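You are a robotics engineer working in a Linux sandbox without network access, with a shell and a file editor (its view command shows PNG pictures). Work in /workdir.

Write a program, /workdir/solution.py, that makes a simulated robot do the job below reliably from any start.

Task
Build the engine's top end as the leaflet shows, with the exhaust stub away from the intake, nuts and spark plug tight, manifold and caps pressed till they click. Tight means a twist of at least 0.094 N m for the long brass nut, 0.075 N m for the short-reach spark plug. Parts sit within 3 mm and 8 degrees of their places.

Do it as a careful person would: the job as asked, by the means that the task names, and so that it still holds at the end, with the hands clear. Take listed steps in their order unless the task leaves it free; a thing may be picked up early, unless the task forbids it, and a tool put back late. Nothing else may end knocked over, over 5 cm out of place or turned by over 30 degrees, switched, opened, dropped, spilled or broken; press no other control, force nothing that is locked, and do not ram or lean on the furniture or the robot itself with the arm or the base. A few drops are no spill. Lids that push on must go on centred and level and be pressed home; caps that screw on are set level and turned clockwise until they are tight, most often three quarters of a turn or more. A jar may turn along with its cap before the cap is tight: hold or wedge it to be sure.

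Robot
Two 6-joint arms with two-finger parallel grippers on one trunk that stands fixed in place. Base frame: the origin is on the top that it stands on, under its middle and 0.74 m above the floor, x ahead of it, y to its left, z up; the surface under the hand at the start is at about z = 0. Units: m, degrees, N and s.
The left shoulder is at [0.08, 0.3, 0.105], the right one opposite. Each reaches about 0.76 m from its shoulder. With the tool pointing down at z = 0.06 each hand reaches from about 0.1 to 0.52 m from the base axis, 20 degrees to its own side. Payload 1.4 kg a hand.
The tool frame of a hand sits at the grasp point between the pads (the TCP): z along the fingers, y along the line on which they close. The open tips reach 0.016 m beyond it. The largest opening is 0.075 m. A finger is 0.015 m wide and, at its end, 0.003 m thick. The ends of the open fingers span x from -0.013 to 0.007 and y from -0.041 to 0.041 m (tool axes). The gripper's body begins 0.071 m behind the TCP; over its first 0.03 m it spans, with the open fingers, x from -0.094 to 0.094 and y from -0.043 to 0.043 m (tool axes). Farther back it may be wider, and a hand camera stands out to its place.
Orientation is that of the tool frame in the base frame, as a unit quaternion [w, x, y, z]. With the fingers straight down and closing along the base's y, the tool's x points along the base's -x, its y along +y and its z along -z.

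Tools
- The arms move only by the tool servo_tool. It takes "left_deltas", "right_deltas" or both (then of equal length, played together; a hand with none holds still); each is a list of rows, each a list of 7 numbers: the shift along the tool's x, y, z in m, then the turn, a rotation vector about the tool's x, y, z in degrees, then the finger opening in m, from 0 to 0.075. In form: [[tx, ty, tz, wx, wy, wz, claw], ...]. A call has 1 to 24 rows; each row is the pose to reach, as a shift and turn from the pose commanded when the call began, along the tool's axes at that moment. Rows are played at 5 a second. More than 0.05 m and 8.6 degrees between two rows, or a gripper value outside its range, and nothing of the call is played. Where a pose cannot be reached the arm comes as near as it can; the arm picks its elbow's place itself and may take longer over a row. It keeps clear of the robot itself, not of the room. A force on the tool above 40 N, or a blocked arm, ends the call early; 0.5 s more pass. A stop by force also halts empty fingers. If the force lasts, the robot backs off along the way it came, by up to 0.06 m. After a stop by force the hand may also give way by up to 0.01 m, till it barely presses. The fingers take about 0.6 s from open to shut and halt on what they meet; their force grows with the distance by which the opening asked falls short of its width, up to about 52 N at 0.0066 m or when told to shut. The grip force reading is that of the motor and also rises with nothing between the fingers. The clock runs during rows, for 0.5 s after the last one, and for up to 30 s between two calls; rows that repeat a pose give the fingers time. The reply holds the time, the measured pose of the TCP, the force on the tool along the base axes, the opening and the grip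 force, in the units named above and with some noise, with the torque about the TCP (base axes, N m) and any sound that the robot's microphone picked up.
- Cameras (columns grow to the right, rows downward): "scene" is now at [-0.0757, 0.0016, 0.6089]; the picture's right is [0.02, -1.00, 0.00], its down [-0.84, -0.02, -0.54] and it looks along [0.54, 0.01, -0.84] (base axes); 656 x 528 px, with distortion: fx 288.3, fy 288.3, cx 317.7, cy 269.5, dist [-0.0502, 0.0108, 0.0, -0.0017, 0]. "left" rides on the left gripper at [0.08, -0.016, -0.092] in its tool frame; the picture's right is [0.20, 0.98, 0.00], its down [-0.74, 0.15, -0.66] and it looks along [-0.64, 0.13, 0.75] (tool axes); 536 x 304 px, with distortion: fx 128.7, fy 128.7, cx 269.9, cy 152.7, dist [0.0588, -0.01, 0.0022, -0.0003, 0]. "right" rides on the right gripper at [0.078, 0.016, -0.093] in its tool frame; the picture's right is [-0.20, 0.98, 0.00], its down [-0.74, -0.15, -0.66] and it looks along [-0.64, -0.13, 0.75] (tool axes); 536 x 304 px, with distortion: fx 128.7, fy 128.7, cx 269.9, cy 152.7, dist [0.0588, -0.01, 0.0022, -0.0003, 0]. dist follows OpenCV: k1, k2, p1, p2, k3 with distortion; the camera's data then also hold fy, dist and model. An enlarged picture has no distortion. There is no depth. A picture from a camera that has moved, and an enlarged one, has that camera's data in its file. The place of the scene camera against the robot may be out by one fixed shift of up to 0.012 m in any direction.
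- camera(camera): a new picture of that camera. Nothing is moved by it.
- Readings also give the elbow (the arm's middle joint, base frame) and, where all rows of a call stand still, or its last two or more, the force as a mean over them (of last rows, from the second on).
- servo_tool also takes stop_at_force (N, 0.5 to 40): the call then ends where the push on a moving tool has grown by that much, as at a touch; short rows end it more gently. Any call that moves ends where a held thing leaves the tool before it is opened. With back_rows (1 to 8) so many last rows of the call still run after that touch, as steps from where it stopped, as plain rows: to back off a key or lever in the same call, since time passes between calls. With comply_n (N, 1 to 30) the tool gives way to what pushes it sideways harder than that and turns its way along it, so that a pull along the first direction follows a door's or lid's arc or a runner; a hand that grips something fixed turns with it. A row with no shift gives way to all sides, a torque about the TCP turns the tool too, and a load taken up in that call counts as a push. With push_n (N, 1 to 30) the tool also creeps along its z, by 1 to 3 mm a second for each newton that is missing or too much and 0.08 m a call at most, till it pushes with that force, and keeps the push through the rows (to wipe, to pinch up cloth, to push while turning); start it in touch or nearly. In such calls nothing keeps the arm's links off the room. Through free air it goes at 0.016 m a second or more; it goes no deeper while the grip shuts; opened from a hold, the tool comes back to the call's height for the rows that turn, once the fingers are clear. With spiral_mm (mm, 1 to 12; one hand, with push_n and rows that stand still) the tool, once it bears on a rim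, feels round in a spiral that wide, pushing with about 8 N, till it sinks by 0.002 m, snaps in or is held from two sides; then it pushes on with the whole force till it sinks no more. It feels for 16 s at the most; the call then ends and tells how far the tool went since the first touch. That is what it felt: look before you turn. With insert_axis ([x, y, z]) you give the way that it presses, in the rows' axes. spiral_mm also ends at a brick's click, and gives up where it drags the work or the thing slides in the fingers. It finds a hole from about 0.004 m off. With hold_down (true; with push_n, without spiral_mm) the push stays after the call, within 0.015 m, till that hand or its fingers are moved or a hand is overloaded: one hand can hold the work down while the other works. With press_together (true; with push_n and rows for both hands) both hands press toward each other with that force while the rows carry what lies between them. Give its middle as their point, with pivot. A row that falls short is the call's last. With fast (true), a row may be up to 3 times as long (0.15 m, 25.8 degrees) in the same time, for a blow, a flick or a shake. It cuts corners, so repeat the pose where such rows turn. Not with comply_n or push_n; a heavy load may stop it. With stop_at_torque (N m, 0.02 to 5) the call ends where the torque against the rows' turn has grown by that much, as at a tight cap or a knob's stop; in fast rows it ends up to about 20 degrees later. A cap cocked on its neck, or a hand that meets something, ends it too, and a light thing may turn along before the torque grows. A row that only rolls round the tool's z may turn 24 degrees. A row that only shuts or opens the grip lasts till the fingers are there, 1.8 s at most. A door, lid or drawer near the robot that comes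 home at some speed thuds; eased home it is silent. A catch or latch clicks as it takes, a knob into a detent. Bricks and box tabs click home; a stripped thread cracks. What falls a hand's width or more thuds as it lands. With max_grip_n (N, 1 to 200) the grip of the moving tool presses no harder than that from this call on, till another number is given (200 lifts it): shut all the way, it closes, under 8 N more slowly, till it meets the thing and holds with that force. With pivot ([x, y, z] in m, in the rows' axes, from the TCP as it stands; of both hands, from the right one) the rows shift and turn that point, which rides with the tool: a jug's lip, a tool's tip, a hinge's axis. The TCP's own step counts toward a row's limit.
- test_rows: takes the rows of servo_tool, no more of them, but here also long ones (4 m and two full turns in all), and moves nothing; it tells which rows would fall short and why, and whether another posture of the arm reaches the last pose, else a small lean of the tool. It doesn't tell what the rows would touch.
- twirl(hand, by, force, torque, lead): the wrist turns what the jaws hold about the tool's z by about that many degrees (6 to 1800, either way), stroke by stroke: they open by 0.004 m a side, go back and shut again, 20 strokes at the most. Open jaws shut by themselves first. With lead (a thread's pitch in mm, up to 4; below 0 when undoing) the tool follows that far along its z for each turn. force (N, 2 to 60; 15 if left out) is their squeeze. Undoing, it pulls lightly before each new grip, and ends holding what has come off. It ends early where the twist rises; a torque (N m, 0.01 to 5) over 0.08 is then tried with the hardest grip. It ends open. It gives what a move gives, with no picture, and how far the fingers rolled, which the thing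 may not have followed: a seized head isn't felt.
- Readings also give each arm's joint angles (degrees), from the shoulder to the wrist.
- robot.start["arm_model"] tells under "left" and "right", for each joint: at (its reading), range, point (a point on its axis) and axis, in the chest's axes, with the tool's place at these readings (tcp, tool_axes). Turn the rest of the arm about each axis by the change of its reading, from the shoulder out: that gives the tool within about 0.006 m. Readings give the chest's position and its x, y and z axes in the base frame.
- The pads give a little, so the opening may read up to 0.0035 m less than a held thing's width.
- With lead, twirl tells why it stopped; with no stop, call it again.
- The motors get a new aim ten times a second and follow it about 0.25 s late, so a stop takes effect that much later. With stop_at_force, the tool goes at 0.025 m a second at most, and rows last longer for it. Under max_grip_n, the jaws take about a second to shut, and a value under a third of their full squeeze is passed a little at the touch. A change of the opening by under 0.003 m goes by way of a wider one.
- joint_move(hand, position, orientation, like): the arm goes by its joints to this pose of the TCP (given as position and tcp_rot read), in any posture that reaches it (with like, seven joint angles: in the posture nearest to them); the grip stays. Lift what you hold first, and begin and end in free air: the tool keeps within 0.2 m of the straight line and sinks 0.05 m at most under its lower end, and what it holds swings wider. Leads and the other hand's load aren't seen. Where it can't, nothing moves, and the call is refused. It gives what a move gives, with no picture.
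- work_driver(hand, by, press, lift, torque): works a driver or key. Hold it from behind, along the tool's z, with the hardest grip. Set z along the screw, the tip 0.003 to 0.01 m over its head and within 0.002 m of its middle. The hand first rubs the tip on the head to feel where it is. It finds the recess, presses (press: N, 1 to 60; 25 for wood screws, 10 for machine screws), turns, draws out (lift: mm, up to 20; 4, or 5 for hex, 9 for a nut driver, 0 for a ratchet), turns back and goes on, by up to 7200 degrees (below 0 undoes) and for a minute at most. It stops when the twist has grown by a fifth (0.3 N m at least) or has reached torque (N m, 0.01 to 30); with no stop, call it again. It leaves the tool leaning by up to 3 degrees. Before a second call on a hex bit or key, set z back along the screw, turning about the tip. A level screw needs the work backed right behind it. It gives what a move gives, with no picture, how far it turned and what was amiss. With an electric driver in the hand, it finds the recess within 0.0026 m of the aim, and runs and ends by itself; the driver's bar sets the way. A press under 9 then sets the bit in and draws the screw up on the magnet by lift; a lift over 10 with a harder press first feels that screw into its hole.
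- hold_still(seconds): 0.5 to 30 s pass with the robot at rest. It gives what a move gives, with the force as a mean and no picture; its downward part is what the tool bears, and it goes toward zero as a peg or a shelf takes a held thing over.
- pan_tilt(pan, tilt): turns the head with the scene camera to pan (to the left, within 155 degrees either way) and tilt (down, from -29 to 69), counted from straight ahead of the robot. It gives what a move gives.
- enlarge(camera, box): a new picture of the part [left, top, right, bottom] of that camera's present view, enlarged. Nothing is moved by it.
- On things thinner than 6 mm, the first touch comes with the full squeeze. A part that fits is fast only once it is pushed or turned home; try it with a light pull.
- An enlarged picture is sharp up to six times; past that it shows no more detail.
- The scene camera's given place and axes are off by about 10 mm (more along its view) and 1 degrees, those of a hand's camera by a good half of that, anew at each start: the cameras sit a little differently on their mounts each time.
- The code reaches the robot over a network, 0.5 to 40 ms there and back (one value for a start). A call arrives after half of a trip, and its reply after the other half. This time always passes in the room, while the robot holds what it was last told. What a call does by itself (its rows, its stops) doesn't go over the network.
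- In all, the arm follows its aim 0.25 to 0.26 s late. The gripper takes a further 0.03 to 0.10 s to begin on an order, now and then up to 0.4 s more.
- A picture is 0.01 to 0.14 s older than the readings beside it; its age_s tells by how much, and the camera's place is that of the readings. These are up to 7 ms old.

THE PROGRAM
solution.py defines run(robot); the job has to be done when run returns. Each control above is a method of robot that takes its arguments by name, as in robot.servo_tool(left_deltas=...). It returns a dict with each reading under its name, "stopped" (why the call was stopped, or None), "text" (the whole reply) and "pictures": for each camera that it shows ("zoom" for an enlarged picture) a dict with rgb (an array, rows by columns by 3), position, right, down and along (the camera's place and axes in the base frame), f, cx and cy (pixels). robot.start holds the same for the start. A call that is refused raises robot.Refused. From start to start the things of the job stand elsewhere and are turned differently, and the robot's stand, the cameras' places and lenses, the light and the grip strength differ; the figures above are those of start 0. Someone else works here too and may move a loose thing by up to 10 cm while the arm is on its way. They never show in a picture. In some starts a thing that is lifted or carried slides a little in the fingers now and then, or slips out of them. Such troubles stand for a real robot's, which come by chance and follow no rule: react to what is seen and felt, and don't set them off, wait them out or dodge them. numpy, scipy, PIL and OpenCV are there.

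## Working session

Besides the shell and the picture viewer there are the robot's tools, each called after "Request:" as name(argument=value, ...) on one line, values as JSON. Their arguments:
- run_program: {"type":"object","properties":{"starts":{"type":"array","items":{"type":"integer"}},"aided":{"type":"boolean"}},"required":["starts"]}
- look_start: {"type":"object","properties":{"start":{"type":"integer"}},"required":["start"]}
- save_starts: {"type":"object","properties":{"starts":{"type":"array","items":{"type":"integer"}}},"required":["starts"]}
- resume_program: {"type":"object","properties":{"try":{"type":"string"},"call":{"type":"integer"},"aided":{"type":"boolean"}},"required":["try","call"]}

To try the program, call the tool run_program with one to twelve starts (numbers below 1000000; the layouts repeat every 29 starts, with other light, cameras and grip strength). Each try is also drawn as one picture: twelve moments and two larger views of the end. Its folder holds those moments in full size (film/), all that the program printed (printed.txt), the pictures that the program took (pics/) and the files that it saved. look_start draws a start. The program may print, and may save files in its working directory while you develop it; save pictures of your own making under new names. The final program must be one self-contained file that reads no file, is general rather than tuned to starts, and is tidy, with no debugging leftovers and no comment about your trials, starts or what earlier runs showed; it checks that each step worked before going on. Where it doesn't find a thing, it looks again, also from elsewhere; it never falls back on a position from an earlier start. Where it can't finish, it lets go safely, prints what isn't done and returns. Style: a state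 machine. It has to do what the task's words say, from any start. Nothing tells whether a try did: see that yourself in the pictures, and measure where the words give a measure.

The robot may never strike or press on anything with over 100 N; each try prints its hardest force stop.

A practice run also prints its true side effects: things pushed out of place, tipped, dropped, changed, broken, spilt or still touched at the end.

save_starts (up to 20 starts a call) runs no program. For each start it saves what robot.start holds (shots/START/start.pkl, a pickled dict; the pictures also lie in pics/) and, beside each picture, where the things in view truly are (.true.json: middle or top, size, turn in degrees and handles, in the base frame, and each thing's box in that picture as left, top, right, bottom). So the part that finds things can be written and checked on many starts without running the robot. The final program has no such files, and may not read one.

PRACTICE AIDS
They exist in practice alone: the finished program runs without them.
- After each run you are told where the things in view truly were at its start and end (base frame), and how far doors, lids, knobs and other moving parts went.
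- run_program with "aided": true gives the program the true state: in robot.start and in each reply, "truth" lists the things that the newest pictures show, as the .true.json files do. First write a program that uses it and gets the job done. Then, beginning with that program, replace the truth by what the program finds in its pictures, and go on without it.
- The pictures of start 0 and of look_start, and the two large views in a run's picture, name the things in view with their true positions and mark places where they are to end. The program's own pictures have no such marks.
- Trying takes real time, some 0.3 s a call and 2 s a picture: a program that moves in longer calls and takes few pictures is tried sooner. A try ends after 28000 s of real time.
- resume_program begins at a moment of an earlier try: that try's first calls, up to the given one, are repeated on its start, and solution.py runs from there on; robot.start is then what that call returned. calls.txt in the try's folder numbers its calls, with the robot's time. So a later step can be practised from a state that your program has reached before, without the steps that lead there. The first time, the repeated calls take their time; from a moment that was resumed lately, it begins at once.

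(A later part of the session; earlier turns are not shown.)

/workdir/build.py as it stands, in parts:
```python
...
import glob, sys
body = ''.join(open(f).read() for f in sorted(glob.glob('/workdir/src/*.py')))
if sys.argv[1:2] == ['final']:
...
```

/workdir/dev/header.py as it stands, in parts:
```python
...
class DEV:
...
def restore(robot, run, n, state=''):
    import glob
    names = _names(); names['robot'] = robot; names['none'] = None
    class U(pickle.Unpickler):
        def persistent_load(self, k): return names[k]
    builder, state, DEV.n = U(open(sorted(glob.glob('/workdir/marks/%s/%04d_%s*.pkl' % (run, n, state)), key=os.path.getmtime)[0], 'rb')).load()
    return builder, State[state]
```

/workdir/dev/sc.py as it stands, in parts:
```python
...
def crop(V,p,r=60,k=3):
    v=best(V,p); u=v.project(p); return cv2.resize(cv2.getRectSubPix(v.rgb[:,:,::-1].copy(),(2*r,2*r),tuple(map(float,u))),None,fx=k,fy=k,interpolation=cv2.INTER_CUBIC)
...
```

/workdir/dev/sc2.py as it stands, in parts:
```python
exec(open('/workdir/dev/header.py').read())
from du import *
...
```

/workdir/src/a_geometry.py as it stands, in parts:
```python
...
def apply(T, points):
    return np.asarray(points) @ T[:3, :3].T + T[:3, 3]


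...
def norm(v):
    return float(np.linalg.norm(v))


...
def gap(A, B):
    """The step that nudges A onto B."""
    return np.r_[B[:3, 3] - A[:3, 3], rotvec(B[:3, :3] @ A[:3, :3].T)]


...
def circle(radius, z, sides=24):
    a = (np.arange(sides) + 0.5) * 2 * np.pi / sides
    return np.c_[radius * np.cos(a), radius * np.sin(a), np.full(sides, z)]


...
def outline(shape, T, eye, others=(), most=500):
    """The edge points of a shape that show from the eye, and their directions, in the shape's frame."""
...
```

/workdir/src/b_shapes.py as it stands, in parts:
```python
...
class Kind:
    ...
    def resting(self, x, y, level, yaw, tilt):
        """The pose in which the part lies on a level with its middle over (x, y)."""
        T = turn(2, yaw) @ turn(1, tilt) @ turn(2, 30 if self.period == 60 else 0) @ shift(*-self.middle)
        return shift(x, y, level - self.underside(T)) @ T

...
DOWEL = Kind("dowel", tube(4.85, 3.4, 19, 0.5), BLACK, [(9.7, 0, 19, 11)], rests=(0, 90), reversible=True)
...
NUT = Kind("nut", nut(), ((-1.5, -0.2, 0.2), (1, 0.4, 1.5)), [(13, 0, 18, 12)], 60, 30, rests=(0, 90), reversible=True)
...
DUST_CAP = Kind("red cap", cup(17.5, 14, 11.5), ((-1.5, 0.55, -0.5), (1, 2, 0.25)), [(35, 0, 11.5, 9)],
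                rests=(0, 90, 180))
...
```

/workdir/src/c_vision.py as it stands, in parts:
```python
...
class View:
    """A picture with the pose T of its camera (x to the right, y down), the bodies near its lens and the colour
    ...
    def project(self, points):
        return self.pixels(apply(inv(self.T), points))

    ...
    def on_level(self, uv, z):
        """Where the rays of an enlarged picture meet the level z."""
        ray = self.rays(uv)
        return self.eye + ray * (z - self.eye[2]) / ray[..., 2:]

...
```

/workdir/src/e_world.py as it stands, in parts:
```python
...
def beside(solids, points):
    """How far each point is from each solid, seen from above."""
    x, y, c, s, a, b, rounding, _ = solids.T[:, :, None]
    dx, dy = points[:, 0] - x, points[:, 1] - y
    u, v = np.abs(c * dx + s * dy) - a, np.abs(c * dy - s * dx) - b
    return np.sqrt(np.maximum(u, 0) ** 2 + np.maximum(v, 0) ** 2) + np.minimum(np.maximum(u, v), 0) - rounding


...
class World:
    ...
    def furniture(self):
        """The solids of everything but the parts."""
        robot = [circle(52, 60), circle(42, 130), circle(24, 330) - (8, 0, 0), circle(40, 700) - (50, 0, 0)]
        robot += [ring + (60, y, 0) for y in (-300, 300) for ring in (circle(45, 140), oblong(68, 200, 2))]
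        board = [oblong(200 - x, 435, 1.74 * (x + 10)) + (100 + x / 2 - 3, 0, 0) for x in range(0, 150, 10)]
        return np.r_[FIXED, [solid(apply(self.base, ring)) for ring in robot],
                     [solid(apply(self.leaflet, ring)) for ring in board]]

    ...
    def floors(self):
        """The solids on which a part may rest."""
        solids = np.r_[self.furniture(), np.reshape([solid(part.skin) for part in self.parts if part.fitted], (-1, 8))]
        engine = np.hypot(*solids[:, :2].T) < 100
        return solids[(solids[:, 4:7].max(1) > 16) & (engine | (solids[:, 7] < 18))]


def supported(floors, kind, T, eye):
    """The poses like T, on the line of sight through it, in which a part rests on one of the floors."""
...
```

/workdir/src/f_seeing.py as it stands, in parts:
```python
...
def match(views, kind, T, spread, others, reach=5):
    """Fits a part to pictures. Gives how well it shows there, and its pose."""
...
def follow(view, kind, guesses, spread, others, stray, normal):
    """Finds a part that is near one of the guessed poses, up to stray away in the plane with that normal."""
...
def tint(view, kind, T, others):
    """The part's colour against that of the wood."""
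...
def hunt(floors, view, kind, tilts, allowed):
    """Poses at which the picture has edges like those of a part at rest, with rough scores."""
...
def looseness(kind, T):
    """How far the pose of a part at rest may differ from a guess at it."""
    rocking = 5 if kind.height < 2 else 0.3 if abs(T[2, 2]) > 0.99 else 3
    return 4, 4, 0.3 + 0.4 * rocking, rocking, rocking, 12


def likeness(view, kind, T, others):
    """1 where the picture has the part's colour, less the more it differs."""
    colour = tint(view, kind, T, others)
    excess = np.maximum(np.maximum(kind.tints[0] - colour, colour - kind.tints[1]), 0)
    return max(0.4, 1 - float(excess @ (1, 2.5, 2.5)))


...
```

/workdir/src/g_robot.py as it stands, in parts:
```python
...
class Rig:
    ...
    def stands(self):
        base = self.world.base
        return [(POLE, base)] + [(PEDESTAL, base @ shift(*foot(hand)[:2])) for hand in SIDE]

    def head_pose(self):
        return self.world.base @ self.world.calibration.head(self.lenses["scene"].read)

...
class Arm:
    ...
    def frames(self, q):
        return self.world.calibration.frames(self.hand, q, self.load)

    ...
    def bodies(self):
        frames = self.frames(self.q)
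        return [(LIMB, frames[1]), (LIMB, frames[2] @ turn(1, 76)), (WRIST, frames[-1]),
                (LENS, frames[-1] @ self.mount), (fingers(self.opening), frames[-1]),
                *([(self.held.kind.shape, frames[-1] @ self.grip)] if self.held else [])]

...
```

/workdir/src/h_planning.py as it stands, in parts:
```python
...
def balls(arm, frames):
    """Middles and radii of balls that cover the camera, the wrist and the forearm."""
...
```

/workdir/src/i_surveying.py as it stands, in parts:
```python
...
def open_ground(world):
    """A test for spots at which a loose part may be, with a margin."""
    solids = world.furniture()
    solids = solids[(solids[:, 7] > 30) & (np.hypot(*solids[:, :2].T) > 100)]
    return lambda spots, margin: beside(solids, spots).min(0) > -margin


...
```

```bash
cd /workdir; python3 -c "
from PIL import Image
ims=[Image.open('runs/012_start1/film/%s.png'%n).crop((70,0,570,400)) for n in ('02_15s','07_108s')]
o=Image.new('RGB',(1000,400))
for i,m in enumerate(ims): o.paste(m,(500*i,0))
o.save('tmp/a.png')"; cat src/d_kinematics.py; ls runs/012_start1/pics | head -30
```

```text
# ---------------------------------------------------------------- kinematics

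SIDE = {"left": 1, "right": -1}
DOWN = pose(np.diag([-1.0, 1.0, -1.0]))
FLANGE = pose(np.array([[0, 0, 1.0], [0, 1, 0], [-1, 0, 0]]), (166.3, 0, -44))
AXES = (2, 1, 1, 1, 2, 0)
LINKS = ((0, 0, 0), (20, 0, 0), (0, 0, 264), (245, 0, 60), (74, 0, 0), (0, 0, 0))
LIMITS = ((-148, -88, -72, -88, -88, -118), (148, 118, 85, 88, 88, 118))
STIFFNESS = (80, 80, 80, 10, 10, 10)
MASSES = ((1, 1.3, (0, 0, 132)), (2, 0.9, (122, 0, 54)), (3, 0.47, (60, 0, 50)), (4, 0.4, (10, 0, 0)),
          (5, 0.6, (65, 0, -3)))


def foot(hand):
    return np.array([60.0, 300.0 * SIDE[hand], 105.0])


def chain(hand, q):
    """The frames of the six links and of the tool."""
    frames, T = [], shift(*foot(hand))
    for axis, link, angle in zip(AXES, LINKS, q):
        joint = turn(axis, angle)
        joint[:3, 3] = link
        T = T @ joint
        frames.append(T)
    return frames + [T @ FLANGE]


def joints(hand, T):
    """The joint angles for a tool pose, or None beyond the arm's length."""
    wrist = T @ inv(FLANGE)
    x, y, z = wrist[:3, 3] - foot(hand)
    swing = math.degrees(math.atan2(y, x))
    M = turn(2, -swing) @ wrist
    sway, pitch = math.asin(max(-1, min(1, M[1, 0]))), math.atan2(-M[2, 0], M[0, 0])
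    roll = math.atan2(-M[1, 2], M[1, 1])
    out, up = math.hypot(x, y) - 20 - 74 * math.cos(pitch), z + 74 * math.sin(pitch)
    upper, fore = 264, math.hypot(245, 60)
    cosine = (out * out + up * up - upper * upper - fore * fore) / (2 * upper * fore)
    if abs(cosine) > 1:
        return None
    bend = math.acos(cosine)
    shoulder = math.atan2(out, up) - math.atan2(fore * math.sin(bend), upper + fore * cosine)
    elbow = bend - math.atan2(245, 60)
    return np.r_[swing, np.degrees([shoulder, elbow, pitch - shoulder - elbow, sway, roll])]


def leeway(q):
    """How far the joints are from their nearest end."""
    if q is None:
        return -99.0
    return float(min((q - LIMITS[0]).min(), (LIMITS[1] - q).min()))


def burden(frames, load):
    """The torques (N m) that gravity puts on the joints with a load (kg) in the hand."""
    torque = np.zeros(6)
    for link, mass, centre in (*MASSES, (6, load, (0, 0, 15))):
        x, y, _ = apply(frames[link], centre)
        for j in range(1, min(link, 5) + 1):
            axis, origin = frames[j][:3, AXES[j]], frames[j][:3, 3]
            torque[j] += 0.00981 * mass * (axis[1] * (x - origin[0]) - axis[0] * (y - origin[1]))
    return torque


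class Calibration:
    """A Kalman filter for where the bench stands and for how cameras and joints differ from their readings.

    It holds the bench's shift and turn, the scene camera's error and, for each arm, the joints' offsets, their
    sag under load, their play and the errors of the tool's frame and of the arm's stand."""

    FIRST = {"left": 10, "right": 40}
    PLAY = np.array([0.06, 0.06, 0.08, 0.08, 0.08, 0.1])
    BACKLASH = np.array([0.135, 0.05, 0, 0.02, 0.06, 0.04])
    TRUEST = np.array([0.0, 26, -15, 80, 0, 0])

    def __init__(self, x=0.0, y=0.0):
        mean = np.r_[np.zeros(7), 0.07, 0.08, 0.28, 0.8, 0.3, np.zeros(6), 0.8, 0, -2.1, 0, 0, 0, 3.3, 0, -2.7, 0, -0.96, 0]
        arm = np.diag(np.r_[0.45, 0.25, 0.3, 2.6, 1.8, 2.2, 0.01, 0.02, 0.04, 0.15, 0.3, 0.3, self.PLAY,
                            [0.8] * 3, [0.2] * 3, [1.0] * 3, [0.2] * 3])
        for j in range(6):
            bent = self.TRUEST + arm[:6, j]
            arm[24:27, j] = (chain("left", self.TRUEST)[-1] - chain("left", bent)[-1])[:3, 3]
        self.x = np.r_[x, y, np.zeros(8), mean, mean]
        self.P = np.diag(np.r_[30, 30, 0.3, 3, 10, 10, 15, 1.2, 1.2, 1.2, np.zeros(60)] ** 2)
        self.P[10:40, 10:40] = self.P[40:, 40:] = arm @ arm.T
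        self._ends = None, {}
        self._lag = {hand: np.zeros(6) for hand in SIDE}

    def bench(self):
        """The bench's pose in the robot's base frame."""
        return shift(*self.x[:3]) @ turn(2, self.x[3])

    def head(self, read):
        """The scene camera's pose in the base frame."""
        return read @ nudged(np.eye(4), self.x[4:10])

    def _arm(self, hand):
        if self._ends[0] is not self.x:
            self._ends = self.x, {}
        if hand not in self._ends[1]:
            offset, sag, play, tool, stand = self.x[self.FIRST[hand]:][:30].reshape(5, 6)
            stand = inv(self.bench()) @ about(np.eye(4), foot(hand) * (0, 1, 0))(stand)
            self._ends[1][hand] = stand, offset + play + self._lag[hand], sag, nudged(np.eye(4), tool)
        return self._ends[1][hand]

    def frames(self, hand, q, load=0.0):
        """The links and the tool in the bench's frame at these readings."""
        stand, offset, sag, tool = self._arm(hand)
        frames = stand @ chain(hand, q + offset + sag * burden(chain(hand, q), load))
        frames[-1] = frames[-1] @ tool
        return frames

    def reading(self, hand, T, load=0.0):
        """The joint readings at which the tool has a pose on the bench, or None out of reach."""
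        stand, offset, sag, tool = self._arm(hand)
        q = joints(hand, inv(stand) @ T @ inv(tool))
        if leeway(q) < -3:
            return None
        return q - offset - sag * burden(chain(hand, q - offset), load)

    def moved(self, hand, path):
        """Follows the backlash along a path of readings, and forgets the play of joints that have moved."""
        steps = np.diff(path, axis=0)
        for step in steps:
            self._lag[hand] = np.clip(self._lag[hand] - step, -self.BACKLASH, self.BACKLASH)
        at = self.FIRST[hand] + 12 + np.arange(6)
        kept = np.ones(len(self.x))
        kept[at] = np.exp(-np.abs(steps).sum(0) / 8)
        self.x, self.P = self.x * kept, self.P * np.outer(kept, kept)
        self.P[at, at] += (1 - kept[at] ** 2) * self.PLAY ** 2

    def slopes(self, camera):
        """How the pose that camera() gives changes with the filter's state."""
        now, x, columns = camera(), self.x, []
        for step in 0.01 * np.eye(len(x)):
            self.x = x + step
            columns.append(gap(now, camera()) / 0.01)
        self.x = x
        return np.array(columns).T

    def spread(self, J):
        return J @ self.P @ J.T + np.diag(np.tile([0.02] * 3 + [0.002] * 3, len(J) // 6) ** 2)

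    def assume(self, camera, T):
        """Takes the likeliest state in which the camera has that pose, without becoming any surer."""
        for _ in range(2):
            J = self.slopes(camera)
            self.x = self.x + self.P @ J.T @ np.linalg.solve(self.spread(J), gap(camera(), T))

    def learn(self, J, fit):
        spread, information = self.spread(J), fit.information / 4
        self.x = self.x + self.P @ J.T @ np.linalg.solve(spread, fit.x)
        gain = self.P @ J.T @ np.linalg.solve(np.eye(len(J)) + information @ spread, information)
        self.P = self.P - gain @ J @ self.P
        self.P = (self.P + self.P.T) / 2
000_left.json
000_left.png
000_right.json
000_right.png
000_scene.json
000_scene.png
003_zoom.json
003_zoom.png
005_zoom.json
005_zoom.png
007_zoom.json
007_zoom.png
012_zoom.json
012_zoom.png
014_zoom.json
014_zoom.png
016_zoom.json
016_zoom.png
020_scene.json
020_scene.png
021_zoom.json
021_zoom.png
022_zoom.json
022_zoom.png
024_zoom.json
024_zoom.png
025_zoom.json
025_zoom.png
026_zoom.json
026_zoom.png
```

View /workdir/tmp/a.png

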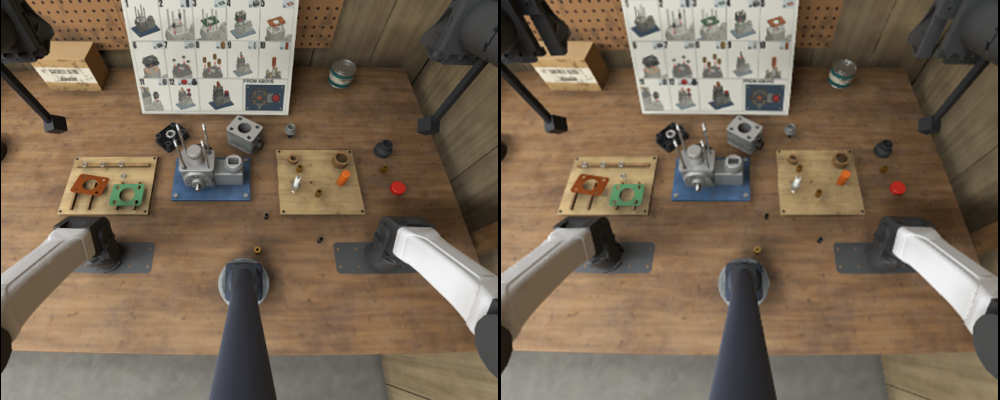

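```bash
cd /workdir; cat > dev/o.py <<'EOF'
"""offline: load the built sources and a saved state"""
import sys, glob, os
os.chdir('/workdir')
src = open('dev/header.py').read() + ''.join(open(f).read() for f in sorted(glob.glob('src/*.py')))
exec(compile(src, 'all', 'exec'), globals())
DEV.out = print
import json
from PIL import Image
def pic(run, n):
    f = glob.glob('/workdir/runs/%s/pics/%03d_*.png' % (run, n))[0]
    d = json.load(open(f[:-3] + 'json')); d['rgb'] = np.array(Image.open(f).convert('RGB')); v = View(d); v.number = n
    return v
def load(run, n, state=''):
    run = run if 'start' in run else run.replace('_', '_start')
    b = restore(None, run, n, state)[0]; DEV.world = b.world
    return b
np.set_printoptions(precision=1, suppress=True, linewidth=160)
EOF
cat > tmp/t.py <<'EOF'
exec(open('/workdir/dev/o.py').read())
for run,n in (('012_0',243),('012_0',244),('012_0',409),('012_1',50),('012_1',65),('012_2',44),('012_3',51),('012_12',413),('012_12',414)):
    b=load(run,n,'RECOVER'); a=b.rig.arms[1]; F=a.frames(a.q)
    m,r=balls(a,F)
    print(run,n,'bore',b.world.calibration.x[:2],'q',a.q,'tool',F[-1][:3,3],'j4',F[3][:3,3],'j5',F[4][:3,3],'motor',apply(F[3],(74,0,70)),'min ball y',(m[:,1]-r).min(), (m[:,1]-r).argmin())
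EOF
python3 tmp/t.py; ls runs/012_start1/pics | sed -n 25,60p | grep png | tr '\n' ' '; sed -n 1,60p src/c_vision.py
```

```text
012_0 243 bore [310.5   4.7] q [-75.2   2.6 -33.5  88.6  -6.6 -25.4] tool [-205.  -601.5  314.9] j4 [-195.7 -516.2  541.1] j5 [-185.5 -551.3  476.8] motor [-170.9 -610.4  511.3] min ball y -616.5899337016289 3
012_0 244 bore [310.5   4.7] q [-66.9  -6.4 -18.8  76.4 -19.  -10.2] tool [-185.5 -594.5  310.2] j4 [-174.7 -482.6  521.8] j5 [-156.7 -522.5  462.1] motor [-135.3 -574.7  503.5] min ball y -594.5971510414387 3
012_0 409 bore [310.5   4.7] q [-83.3  -5.2   7.7  76.6  -0.4 -16. ] tool [-226.2 -543.7  169.5] j4 [-218.8 -552.   411.9] j5 [-216.5 -562.5  338.6] motor [-208.9 -631.3  348.7] min ball y -610.0969459468206 3
012_1 50 bore [260.4 104.8] q [-78.9 -36.   31.   60.2  21.6  57.4] tool [ -59.  -585.   209.8] j4 [-178.3 -511.9  396.6] j5 [-169.7 -551.3  334.6] motor [-159.  -609.   372.7] min ball y -613.202672529828 3
012_1 65 bore [260.4 104.8] q [-78.8 -36.   31.3  59.5  23.1  55.6] tool [ -56.3 -583.8  210.9] j4 [-178.2 -512.   395.6] j5 [-169.5 -552.   333.9] motor [-158.8 -609.4  372.5] min ball y -613.6142098034202 3
012_2 44 bore [260.4 104.9] q [-79.2 -35.   30.8  62.4  25.   64.3] tool [ -64.7 -577.3  211. ] j4 [-186.7 -507.7  396.6] j5 [-178.1 -546.5  334.1] motor [-167.4 -604.6  371.6] min ball y -607.2832850967941 3
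012_3 51 bore [310.4 104.7] q [-71.2 -35.5  30.7  56.4  25.2  49.7] tool [ -86.8 -573.2  217.7] j4 [-219.1 -506.7  397.5] j5 [-203.4 -549.7  339.3] motor [-186.1 -601.9  382.6] min ball y -610.7993322569948 3
012_12 413 bore [310.5  54.7] q [-81.  -11.6  -9.3  86.5  -2.8 -48.6] tool [-246.8 -600.8  271.8] j4 [-223.4 -535.   504.1] j5 [-217.9 -562.5  435.6] motor [-208.5 -626.6  462.1] min ball y -622.7359660958117 3
012_12 414 bore [310.5  54.7] q [-66.  -18.9   2.4  75.4 -24.5 -20.1] tool [-225.5 -595.2  265.2] j4 [-186.9 -501.1  479.4] j5 [-171.1 -533.7  414.8] motor [-146.8 -589.7  449. ] min ball y -603.227704280671 3
024_zoom.png 025_zoom.png 026_zoom.png 027_zoom.png 028_zoom.png 029_zoom.png 030_zoom.png 031_zoom.png 032_zoom.png 033_zoom.png 034_zoom.png 035_zoom.png 038_zoom.png 040_zoom.png 044_zoom.png 047_zoom.png 052_zoom.png 053_zoom.png 

# ---------------------------------------------------------------- pictures

EDGE = 0.035
FRAME = 100


def colour_of(rgb):
    """Brightness, redness and yellowness, as logarithms."""
    return np.log(rgb + 8.0) @ np.array([[1 / 3, 1, 0], [1 / 3, -1, 1], [1 / 3, 0, -1]])


class View:
    """A picture with the pose T of its camera (x to the right, y down), the bodies near its lens and the colour
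    that wood has in it."""

    def __init__(self, picture):
        self._take(picture["rgb"], float(picture["f"]), np.array([picture["cx"], picture["cy"]], float))
        self.dist = picture.get("dist")
        u, _, vt = np.linalg.svd(np.array([picture[k] for k in ("right", "down", "along")], float).T)
        self.read = pose(u @ vt, 1000 * np.asarray(picture["position"], float))
        self.T = self.read
        self.near = []
        colours = colour_of(self.rgb[::6, ::6].reshape(-1, 3))
        self.wood = np.median(colours[colours[:, 1:].sum(1) >= np.median(colours[:, 1:].sum(1))], 0)

    def _take(self, rgb, f, centre):
        self.rgb, self.f, self.centre = np.ascontiguousarray(rgb, np.uint8), f, centre
        self.height, self.width = self.rgb.shape[:2]
        self._tones = self._fields = self._half = None

    @property
    def eye(self):
        return self.T[:3, 3]

    def pixels(self, local):
        """The pixels of points given in the camera's frame."""
        xy = local[..., :2] / np.maximum(local[..., 2:], 1e-3)
        if self.dist is not None:
            k1, k2, p1, p2 = self.dist[:4]
            x, y = np.clip(xy[..., 0], -9, 9), np.clip(xy[..., 1], -9, 9)
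            r2 = np.minimum(x * x + y * y, 5.0)
            grow = 1 + k1 * r2 + k2 * r2 * r2
            xy = np.stack([x * grow + 2 * p1 * x * y + p2 * (r2 + 2 * x * x),
                           y * grow + 2 * p2 * x * y + p1 * (r2 + 2 * y * y)], -1)
        return xy * self.f + self.centre

    def project(self, points):
        return self.pixels(apply(inv(self.T), points))

    def shows(self, uv, border=3):
        return ((uv >= border) & (uv <= (self.width - 1 - border, self.height - 1 - border))).all(-1)

    def rays(self, uv):
        xy = (np.asarray(uv, float) - self.centre) / self.f
        return np.concatenate([xy, np.ones_like(xy[..., :1])], -1) @ self.T[:3, :3].T

    def on_level(self, uv, z):
        """Where the rays of an enlarged picture meet the level z."""
```

```bash
cd /workdir; cat > tmp/t.py <<'EOF'
exec(open('/workdir/dev/o.py').read())
b=load('012_1',43,'SEARCH'); v=pic('012_start1',20); v.T=b.rig.head_pose()
im=cv2.resize(v.rgb[:,:,::-1],None,fx=1.5,fy=1.5)
for y,c in ((-600,(0,255,0)),(-650,(0,0,255)),(-690,(255,0,0))):
    for u,w in v.project(np.array([(x,y,0.) for x in range(-400,400,40)]))*1.5: cv2.circle(im,(int(u),int(w)),2,c,-1)
for n in range(22,34):
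    t=pic('012_start1',n); t.T=v.T
    c=v.project(t.on_level(np.array([(0,0),(t.width,0),(t.width,t.height),(0,t.height)]),0))*1.5
    cv2.polylines(im,[c.astype(np.int32)],True,(0,255,255),1); cv2.putText(im,str(n),tuple(c.mean(0).astype(int)),0,0.5,(255,255,255),1); print(n,t.f,t.width,t.height, gap(t.read,v.read))
cv2.imwrite('tmp/a.png',im)
EOF
python3 tmp/t.py; grep -n "enlarge" runs/012_start1/calls.txt | sed -n 7,22p | cut -c1-150
```

```text
22 576.1 656 527 [ 0.  0.  0.  0. -0.  0.]
19:19 14.7 s enlarge
20:20 15.0 s enlarge
22:22 16.0 s enlarge
23:23 16.0 s enlarge
24:24 16.1 s enlarge
25:25 16.1 s enlarge
26:26 16.1 s enlarge
27:27 16.2 s enlarge
28:28 16.2 s enlarge
29:29 16.3 s enlarge
30:30 16.3 s enlarge
31:31 16.4 s enlarge
32:32 16.4 s enlarge
33:33 16.4 s enlarge
35:35 49.2 s enlarge
37:37 51.8 s enlargeTraceback (most recent call last):
  File "/workdir/tmp/t.py", line 7, in <module>
    t=pic('012_start1',n); t.T=v.T
  File "<string>", line 10, in pic
IndexError: list index out of range
```

View /workdir/tmp/a.png

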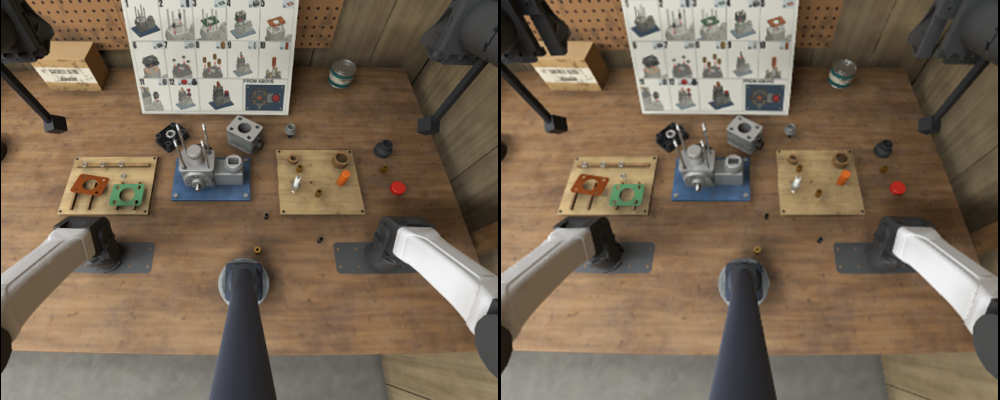

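```bash
cd /workdir; sed -i 's/range(22,34)/range(24,36)/' tmp/t.py; python3 tmp/t.py | head -3; sed -n 1,21p runs/012_start1/calls.txt | tr '\n' ';'
```

```text
24 992.4 656 527 [ 0.  0.  0.  0. -0.  0.]
25 1023.3 656 527 [ 0.  0.  0.  0. -0.  0.]
26 1018.3 656 527 [ 0.  0.  0.  0. -0.  0.]
1 1.4 s servo_tool;2 2.3 s servo_tool;3 2.3 s enlarge;4 3.5 s servo_tool;5 3.5 s enlarge;6 4.6 s servo_tool;7 4.7 s enlarge;8 6.7 s servo_tool;9 8.0 s servo_tool;10 9.1 s servo_tool;11 9.2 s enlarge;12 10.3 s servo_tool;13 10.3 s enlarge;14 11.5 s servo_tool;15 11.5 s enlarge;16 13.6 s servo_tool;17 14.6 s pan_tilt;18 14.6 s camera;19 14.7 s enlarge;20 15.0 s enlarge;21 15.9 s joint_move;
```

View /workdir/tmp/a.png

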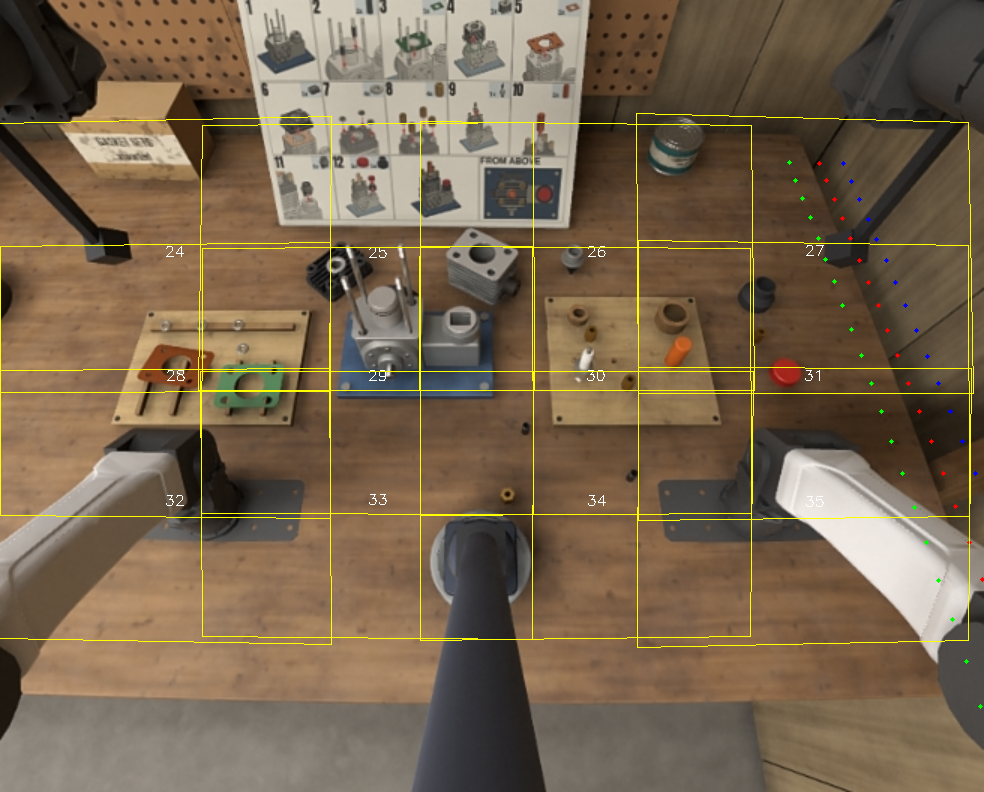

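```bash
cd /workdir; cat > tmp/t.py <<'EOF'
exec(open('/workdir/dev/o.py').read())
b=load('012_1',43,'SEARCH'); w=b.world; w.parts=[]
vs=[pic('012_start1',n) for n in range(24,36)]
for v in vs: v.T=b.rig.head_pose(); v.near=b.rig.stands()+[x for a in b.rig.arms for x in a.bodies()]
tr=json.load(open(glob.glob('shots/1/pics/*scene*.true.json')[0]))
tr=tr['things'] if isinstance(tr,dict) else tr
for t in tr:
    if t['name'][:3] in ('red','lon','hol'): print(t['name'],apply(w.base,1000*np.array(t['centre'])))
for kind in (DUST_CAP,NUT,DOWEL):
    rough=sorted((e for v in vs for e in hunt(w.floors(),v,kind,(0,),open_ground(w))),key=lambda e:-e[0])
    for s,v,T in rough[:12]:
        sc,T2=match([v],kind,T,looseness(kind,T),w.bodies(),4)
        print(kind.name,'%.2f'%s,v.number,apply(T,kind.middle),'%.2f'%sc,np.round(tint(v,kind,T2,w.bodies()+v.near),2).tolist(),'%.2f'%likeness(v,kind,T2,w.bodies()+v.near))
EOF
python3 tmp/t.py
```

```text
hollow dowel [-163.3 -273.8   10.1]
hollow dowel [-105.3 -156.8   10.1]
long brass nut [  24.8 -462.7    9.1]
long brass nut [-186.3 -133.8    9.1]
long brass nut [ -49.3 -281.8   18.1]
long brass nut [  19.7 -242.7   18.1]
red cap 0.42 26 [ -7.  -82.1  85.2] 0.64 [0.58, -0.23, -0.28] 0.40
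red cap 0.42 26 [ 42.4 -78.6  13.8] 0.00 [0.0, 0.0, 0.0] 0.40
red cap 0.42 29 [ -6.9 -83.3  85.2] 0.64 [0.39, -0.23, -0.25] 0.40
red cap 0.42 29 [ 42.5 -79.9  13.8] 0.00 [0.0, 0.0, 0.0] 0.40
red cap 0.41 30 [ -6.9 -82.1  85.2] 0.65 [0.48, -0.23, -0.27] 0.40
red cap 0.41 30 [ 42.5 -78.6  13.8] 0.00 [0.0, 0.0, 0.0] 0.40
red cap 0.41 25 [ -7.  -83.3  85.2] 0.63 [0.36, -0.22, -0.26] 0.40
red cap 0.41 25 [ 42.4 -79.9  13.8] 0.00 [0.0, 0.0, 0.0] 0.40
red cap 0.41 29 [-10.4  -2.5 127. ] 0.60 [0.48, -0.2, -0.23] 0.40
red cap 0.41 29 [17.4  6.1 89.8] 0.00 [0.0, 0.0, 0.0] 0.40
red cap 0.41 29 [80.1 25.5  5.8] 0.00 [0.0, 0.0, 0.0] 0.40
red cap 0.41 29 [-10.9  -3.7 127. ] 0.60 [0.48, -0.2, -0.23] 0.40
nut 0.40 26 [  20.1 -243.4   18. ] 0.73 [-0.2, 0.09, 0.46] 1.00
nut 0.38 30 [  20.4 -244.1   18. ] 0.69 [-0.28, 0.09, 0.49] 1.00
nut 0.38 26 [  20.3 -243.4   18. ] 0.73 [-0.2, 0.09, 0.46] 1.00
nut 0.38 30 [  19.6 -243.2   18. ] 0.69 [-0.28, 0.09, 0.49] 1.00
nut 0.37 26 [  21.1 -244.3   18. ] 0.73 [-0.2, 0.09, 0.46] 1.00
nut 0.37 26 [  20.1 -243.5   18. ] 0.73 [-0.2, 0.09, 0.46] 1.00
nut 0.35 34 [ -49.3 -282.7   18. ] 0.72 [-0.43, 0.1, 0.5] 1.00
nut 0.34 34 [ -49.3 -282.7   18. ] 0.73 [-0.42, 0.09, 0.49] 1.00
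nut 0.34 30 [ -49.3 -282.4   18. ] 0.71 [-0.3, 0.08, 0.47] 1.00
nut 0.33 30 [ -49.3 -282.4   18. ] 0.71 [-0.29, 0.08, 0.46] 1.00
nut 0.32 26 [ -49.6 -282.4   18. ] 0.73 [-0.14, 0.08, 0.47] 1.00
nut 0.30 25 [100.2  95.    9. ] 0.44 [-0.85, -0.22, -0.29] 0.40
dowel 0.37 25 [138.1  59.1   9.5] 0.47 [-1.21, -0.21, -0.29] 1.00
dowel 0.37 29 [137.9  59.7   9.5] 0.46 [-1.11, -0.21, -0.26] 1.00
dowel 0.37 30 [ -21.2 -231.5   18.5] 0.37 [0.97, -0.23, -0.26] 0.40
dowel 0.36 25 [138.6  58.7   9.5] 0.47 [-1.21, -0.21, -0.29] 1.00
dowel 0.36 28 [-76.9 144.6  18.5] 0.46 [-0.32, -0.51, 0.04] 0.77
dowel 0.36 25 [138.2  60.    9.5] 0.45 [-1.19, -0.21, -0.28] 1.00
dowel 0.36 29 [137.4  58.9   9.5] 0.47 [-1.12, -0.2, -0.26] 1.00
dowel 0.35 25 [137.9  58.    9.5] 0.47 [-1.21, -0.21, -0.29] 1.00
dowel 0.35 29 [137.9  59.5   9.5] 0.47 [-1.1, -0.21, -0.26] 1.00
dowel 0.35 29 [136.6  57.6   9.5] 0.49 [-1.14, -0.2, -0.26] 1.00
dowel 0.34 28 [-76.9 145.3  18.5] 0.45 [-0.36, -0.5, 0.04] 0.77
dowel 0.34 26 [  19.1 -242.6   18.5] 0.33 [-0.15, 0.09, 0.48] 0.40
```

```bash
cd /workdir; sed -n 60,175p src/c_vision.py; cat > tmp/t.py <<'EOF'
exec(open('/workdir/dev/o.py').read())
b=load('012_1',43,'SEARCH'); w=b.world; w.parts=[]
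P=np.array([(-35,-475,5),(-163,-273,10),(-105,-157,10),(25,-462,9.)])
print(open_ground(w)(P,0))
s=w.furniture(); s=s[(s[:, 7] > 30) & (np.hypot(*s[:, :2].T) > 100)]
print(s[beside(s,P).argmin(0)])
EOF
python3 tmp/t.py
```

```text
        """Where the rays of an enlarged picture meet the level z."""
        ray = self.rays(uv)
        return self.eye + ray * (z - self.eye[2]) / ray[..., 2:]

    @property
    def tones(self):
        if self._tones is None:
            self._tones = cv2.GaussianBlur(np.log(self.rgb.astype(np.float32) + 25), (0, 0), 0.8)
        return self._tones

    @property
    def fields(self):
        """For eight directions, how clearly an edge with that normal passes each pixel."""
        if self._fields is None:
            gx, gy = (cv2.Sobel(self.tones, cv2.CV_32F, k, 1 - k, scale=1 / 8) for k in (1, 0))
            total = np.ones((1, 3), np.float32)
            xx, yy, xy = (cv2.transform(each, total) for each in (gx * gx, gy * gy, gx * gy))
            power = xx + yy + 1e-9
            strength = power / (power + EDGE ** 2)
            c, s = (xx - yy) / power, 2 * xy / power
            self._fields = np.zeros((8, self.height + 2 * FRAME, self.width + 2 * FRAME), np.int8)
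            for k in range(8):
                match = np.maximum(c * math.cos(k * math.pi / 4) + s * math.sin(k * math.pi / 4), 0)
                field = cv2.GaussianBlur(strength * match * match, (0, 0), 1.0)
                self._fields[k, FRAME:-FRAME, FRAME:-FRAME] = 100 * (field - 0.6 * cv2.blur(field, (13, 13)))
        return self._fields

    def halved(self, times=1):
        if times <= 0:
            return self
        if self._half is None:
            self._half = copy.copy(self)
            self._half._take(cv2.pyrDown(self.rgb), self.f / 2, self.centre / 2)
        self._half.T = self.T
        return self._half.halved(times - 1)

    def trace(self, T, points, along):
        """The pixels and picture normals of edge points whose frame has the pose T in the camera's."""
        uv = self.pixels(apply(T, points))
        direction = unit(self.pixels(apply(T, points + 0.2 * along)) - uv)
        return uv, direction[:, ::-1] * (1, -1)

    def slide(self, uv, normal, reach):
        """How well the edge points match the picture for each shift of up to reach pixels."""
        seen = self.shows(uv, reach - FRAME + 1)
        bins = np.round(np.arctan2(normal[seen, 1], normal[seen, 0]) * 8 / np.pi).astype(int) % 8
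        u, v = (np.round(uv[seen]).astype(int) + FRAME - reach).T
        windows = np.lib.stride_tricks.sliding_window_view(self.fields, (2 * reach + 1,) * 2, (1, 2))
        return windows[bins, v, u].sum(0, np.int16 if len(u) < 320 else np.int32) / np.float32(100 * max(len(uv), 1))

    def crossings(self, uv, normal, reach):
        """The places and strengths of the edges that cross each normal."""
        steps = np.arange(-reach - 2, reach + 3, dtype=np.float32)
        line = uv[:, None] + steps[None, :, None] * normal[:, None]
        side = normal[:, None, ::-1] * (1, -1)
        left, right = (cv2.remap(self.tones, (line + k * side).astype(np.float32), None, cv2.INTER_LINEAR,
                                 borderMode=cv2.BORDER_REPLICATE) for k in (-1, 1))
        both = left + right
        across = (((both[:, 2:] - both[:, :-2]) / 4) ** 2).sum(2)
        lengthwise = (((left - right)[:, 2:-2] / 2) ** 2).sum(2)
        slope = np.sqrt(across)
        before, here, beyond = slope[:, :-2], slope[:, 1:-1], slope[:, 2:]
        peak = (here >= before) & (here > beyond)
        place = steps[2:-2] + peak * (beyond - before) / (2 * np.abs(2 * here - before - beyond) + 1e-9)
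        return place, peak * here ** 2 / (here ** 2 + 5 * lengthwise + EDGE ** 2)


def peak(scores):
    """The best of the scores that View.slide gives, and its shift."""
    v, u = np.unravel_index(scores.argmax(), scores.shape)
    return float(scores[v, u]), np.array([u, v]) - len(scores) // 2


class Fit:
    """Draws modelled edges onto those of pictures.

    Each sighting is (view, points, directions, place); place(x) gives the points' frame in the camera's
    for the unknowns x, which start at zero with the given spread."""

    def __init__(self, sightings, spread, reach=6, start=None):
        spread = np.asarray(spread, float)
        self.prior = np.linalg.inv(spread) if spread.ndim == 2 else np.diag(1 / spread ** 2)
        self.x = np.zeros(len(spread)) if start is None else np.array(start, float)
        self.sightings = sightings
        self.score, self.count, self.information = 0.0, 0, 0 * self.prior
        for width in (reach, max(3, reach // 2), 3):
            self._refine(width)

    def _refine(self, reach):
        slopes, places, strengths = [], [], []
        for view, points, along, place in self.sightings:
            uv, normal = view.trace(place(self.x), points, along)
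            seen = view.shows(uv)
            if seen.any():
                uv, normal, points = uv[seen], normal[seen], points[seen]
                moves = [view.pixels(apply(place(self.x + 0.02 * e), points)) - uv for e in np.eye(len(self.x))]
                slopes.append((np.array(moves) * normal).sum(2).T / 0.02)
                found = view.crossings(uv, normal, reach)
                places.append(found[0])
                strengths.append(found[1])
        if not slopes:
            return
        J, place, strength = (np.concatenate(each) for each in (slopes, places, strengths))
        step = np.zeros(len(self.x))
        for sigma in np.geomspace(reach / 2, max(0.7, reach / 6), 6):
            share = strength * np.exp(-0.5 * ((place - (J @ step)[:, None]) / sigma) ** 2)
            total = share.sum(1) + 1e-9
            weight = total / (total + 0.3) / (1 + sigma ** 2)
            self.information = J.T @ (J * weight[:, None])
            pull = J.T @ (weight * (share * place).sum(1) / total)
            step = np.linalg.solve(self.information + self.prior, pull - self.prior @ self.x)
        self.x = self.x + step
        self.support = (strength * np.exp(-0.5 * ((place - (J @ step)[:, None]) / 1.2) ** 2)).max(1)
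        self.score, self.count = float(self.support.mean()), len(J)
[ True  True  True  True]
[[-200.2 -404.8    1.     0.     0.     0.    45.   140.1]
 [-200.2 -404.8    1.     0.     0.     0.    45.   140.1]
 [-260.3 -104.8    1.     0.     0.     0.    52.    60.1]
 [-200.2 -404.8    1.     0.     0.     0.    45.   140.1]]
```

```bash
cd /workdir; cat > tmp/t.py <<'EOF'
exec(open('/workdir/dev/o.py').read())
b=load('012_1',43,'SEARCH'); w=b.world; w.parts=[]
vs=[pic('012_start1',n) for n in range(24,36)]
for v in vs: v.T=b.rig.head_pose(); v.near=b.rig.stands()+[x for a in b.rig.arms for x in a.bodies()]
ims=[]
for kind,p,n in ((DUST_CAP,(-35,-475),31),(DOWEL,(-163.3,-273.8),34),(DOWEL,(-105.3,-156.8),30),(NUT,(24.8,-462.7),31),(NUT,(-186.3,-133.8),34)):
    v=vs[n-24]; T=kind.resting(*p,0,0,0)
    print(kind.name,[P[2,3] for P in supported(w.floors(),kind,T,v.eye)])
    r=hunt(w.floors(),v,kind,(0,),lambda s,m: np.linalg.norm(s[:,:2]-p,axis=1)<20+m)
    print([(round(s,2),P[:3,3]) for s,_,P in r[:3]])
    s,T=follow(v,kind,[T],looseness(kind,T),w.bodies(),20,np.array([0,0,1.])); print(s,T[:3,3])
    u=v.project(apply(T,kind.middle)).astype(int); im=cv2.resize(v.rgb[:,:,::-1],None,fx=2,fy=2)
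    for a,c in v.project(apply(T,outline(kind.shape,T,v.eye,most=100)[0]))*2: im[int(c),int(a)]=(0,255,0)
    ims.append(cv2.getRectSubPix(im,(200,200),tuple(2.0*u)))
cv2.imwrite('tmp/a.png',np.hstack(ims))
EOF
python3 tmp/t.py
```

```text
red cap []
[]
0.7999942431572395 [ -27.9 -487.6    0.1]
dowel []
[]
0.6328444947884495 [-163.2 -275.1   -0. ]
dowel []
[]
0.5565692110013839 [-105.7 -157.6   -0. ]
nut []
[]
0.7325884361452359 [  24.8 -463.5    0. ]
nut []
[]
0.7411399358041778 [-186.7 -134.1   -0. ]
```

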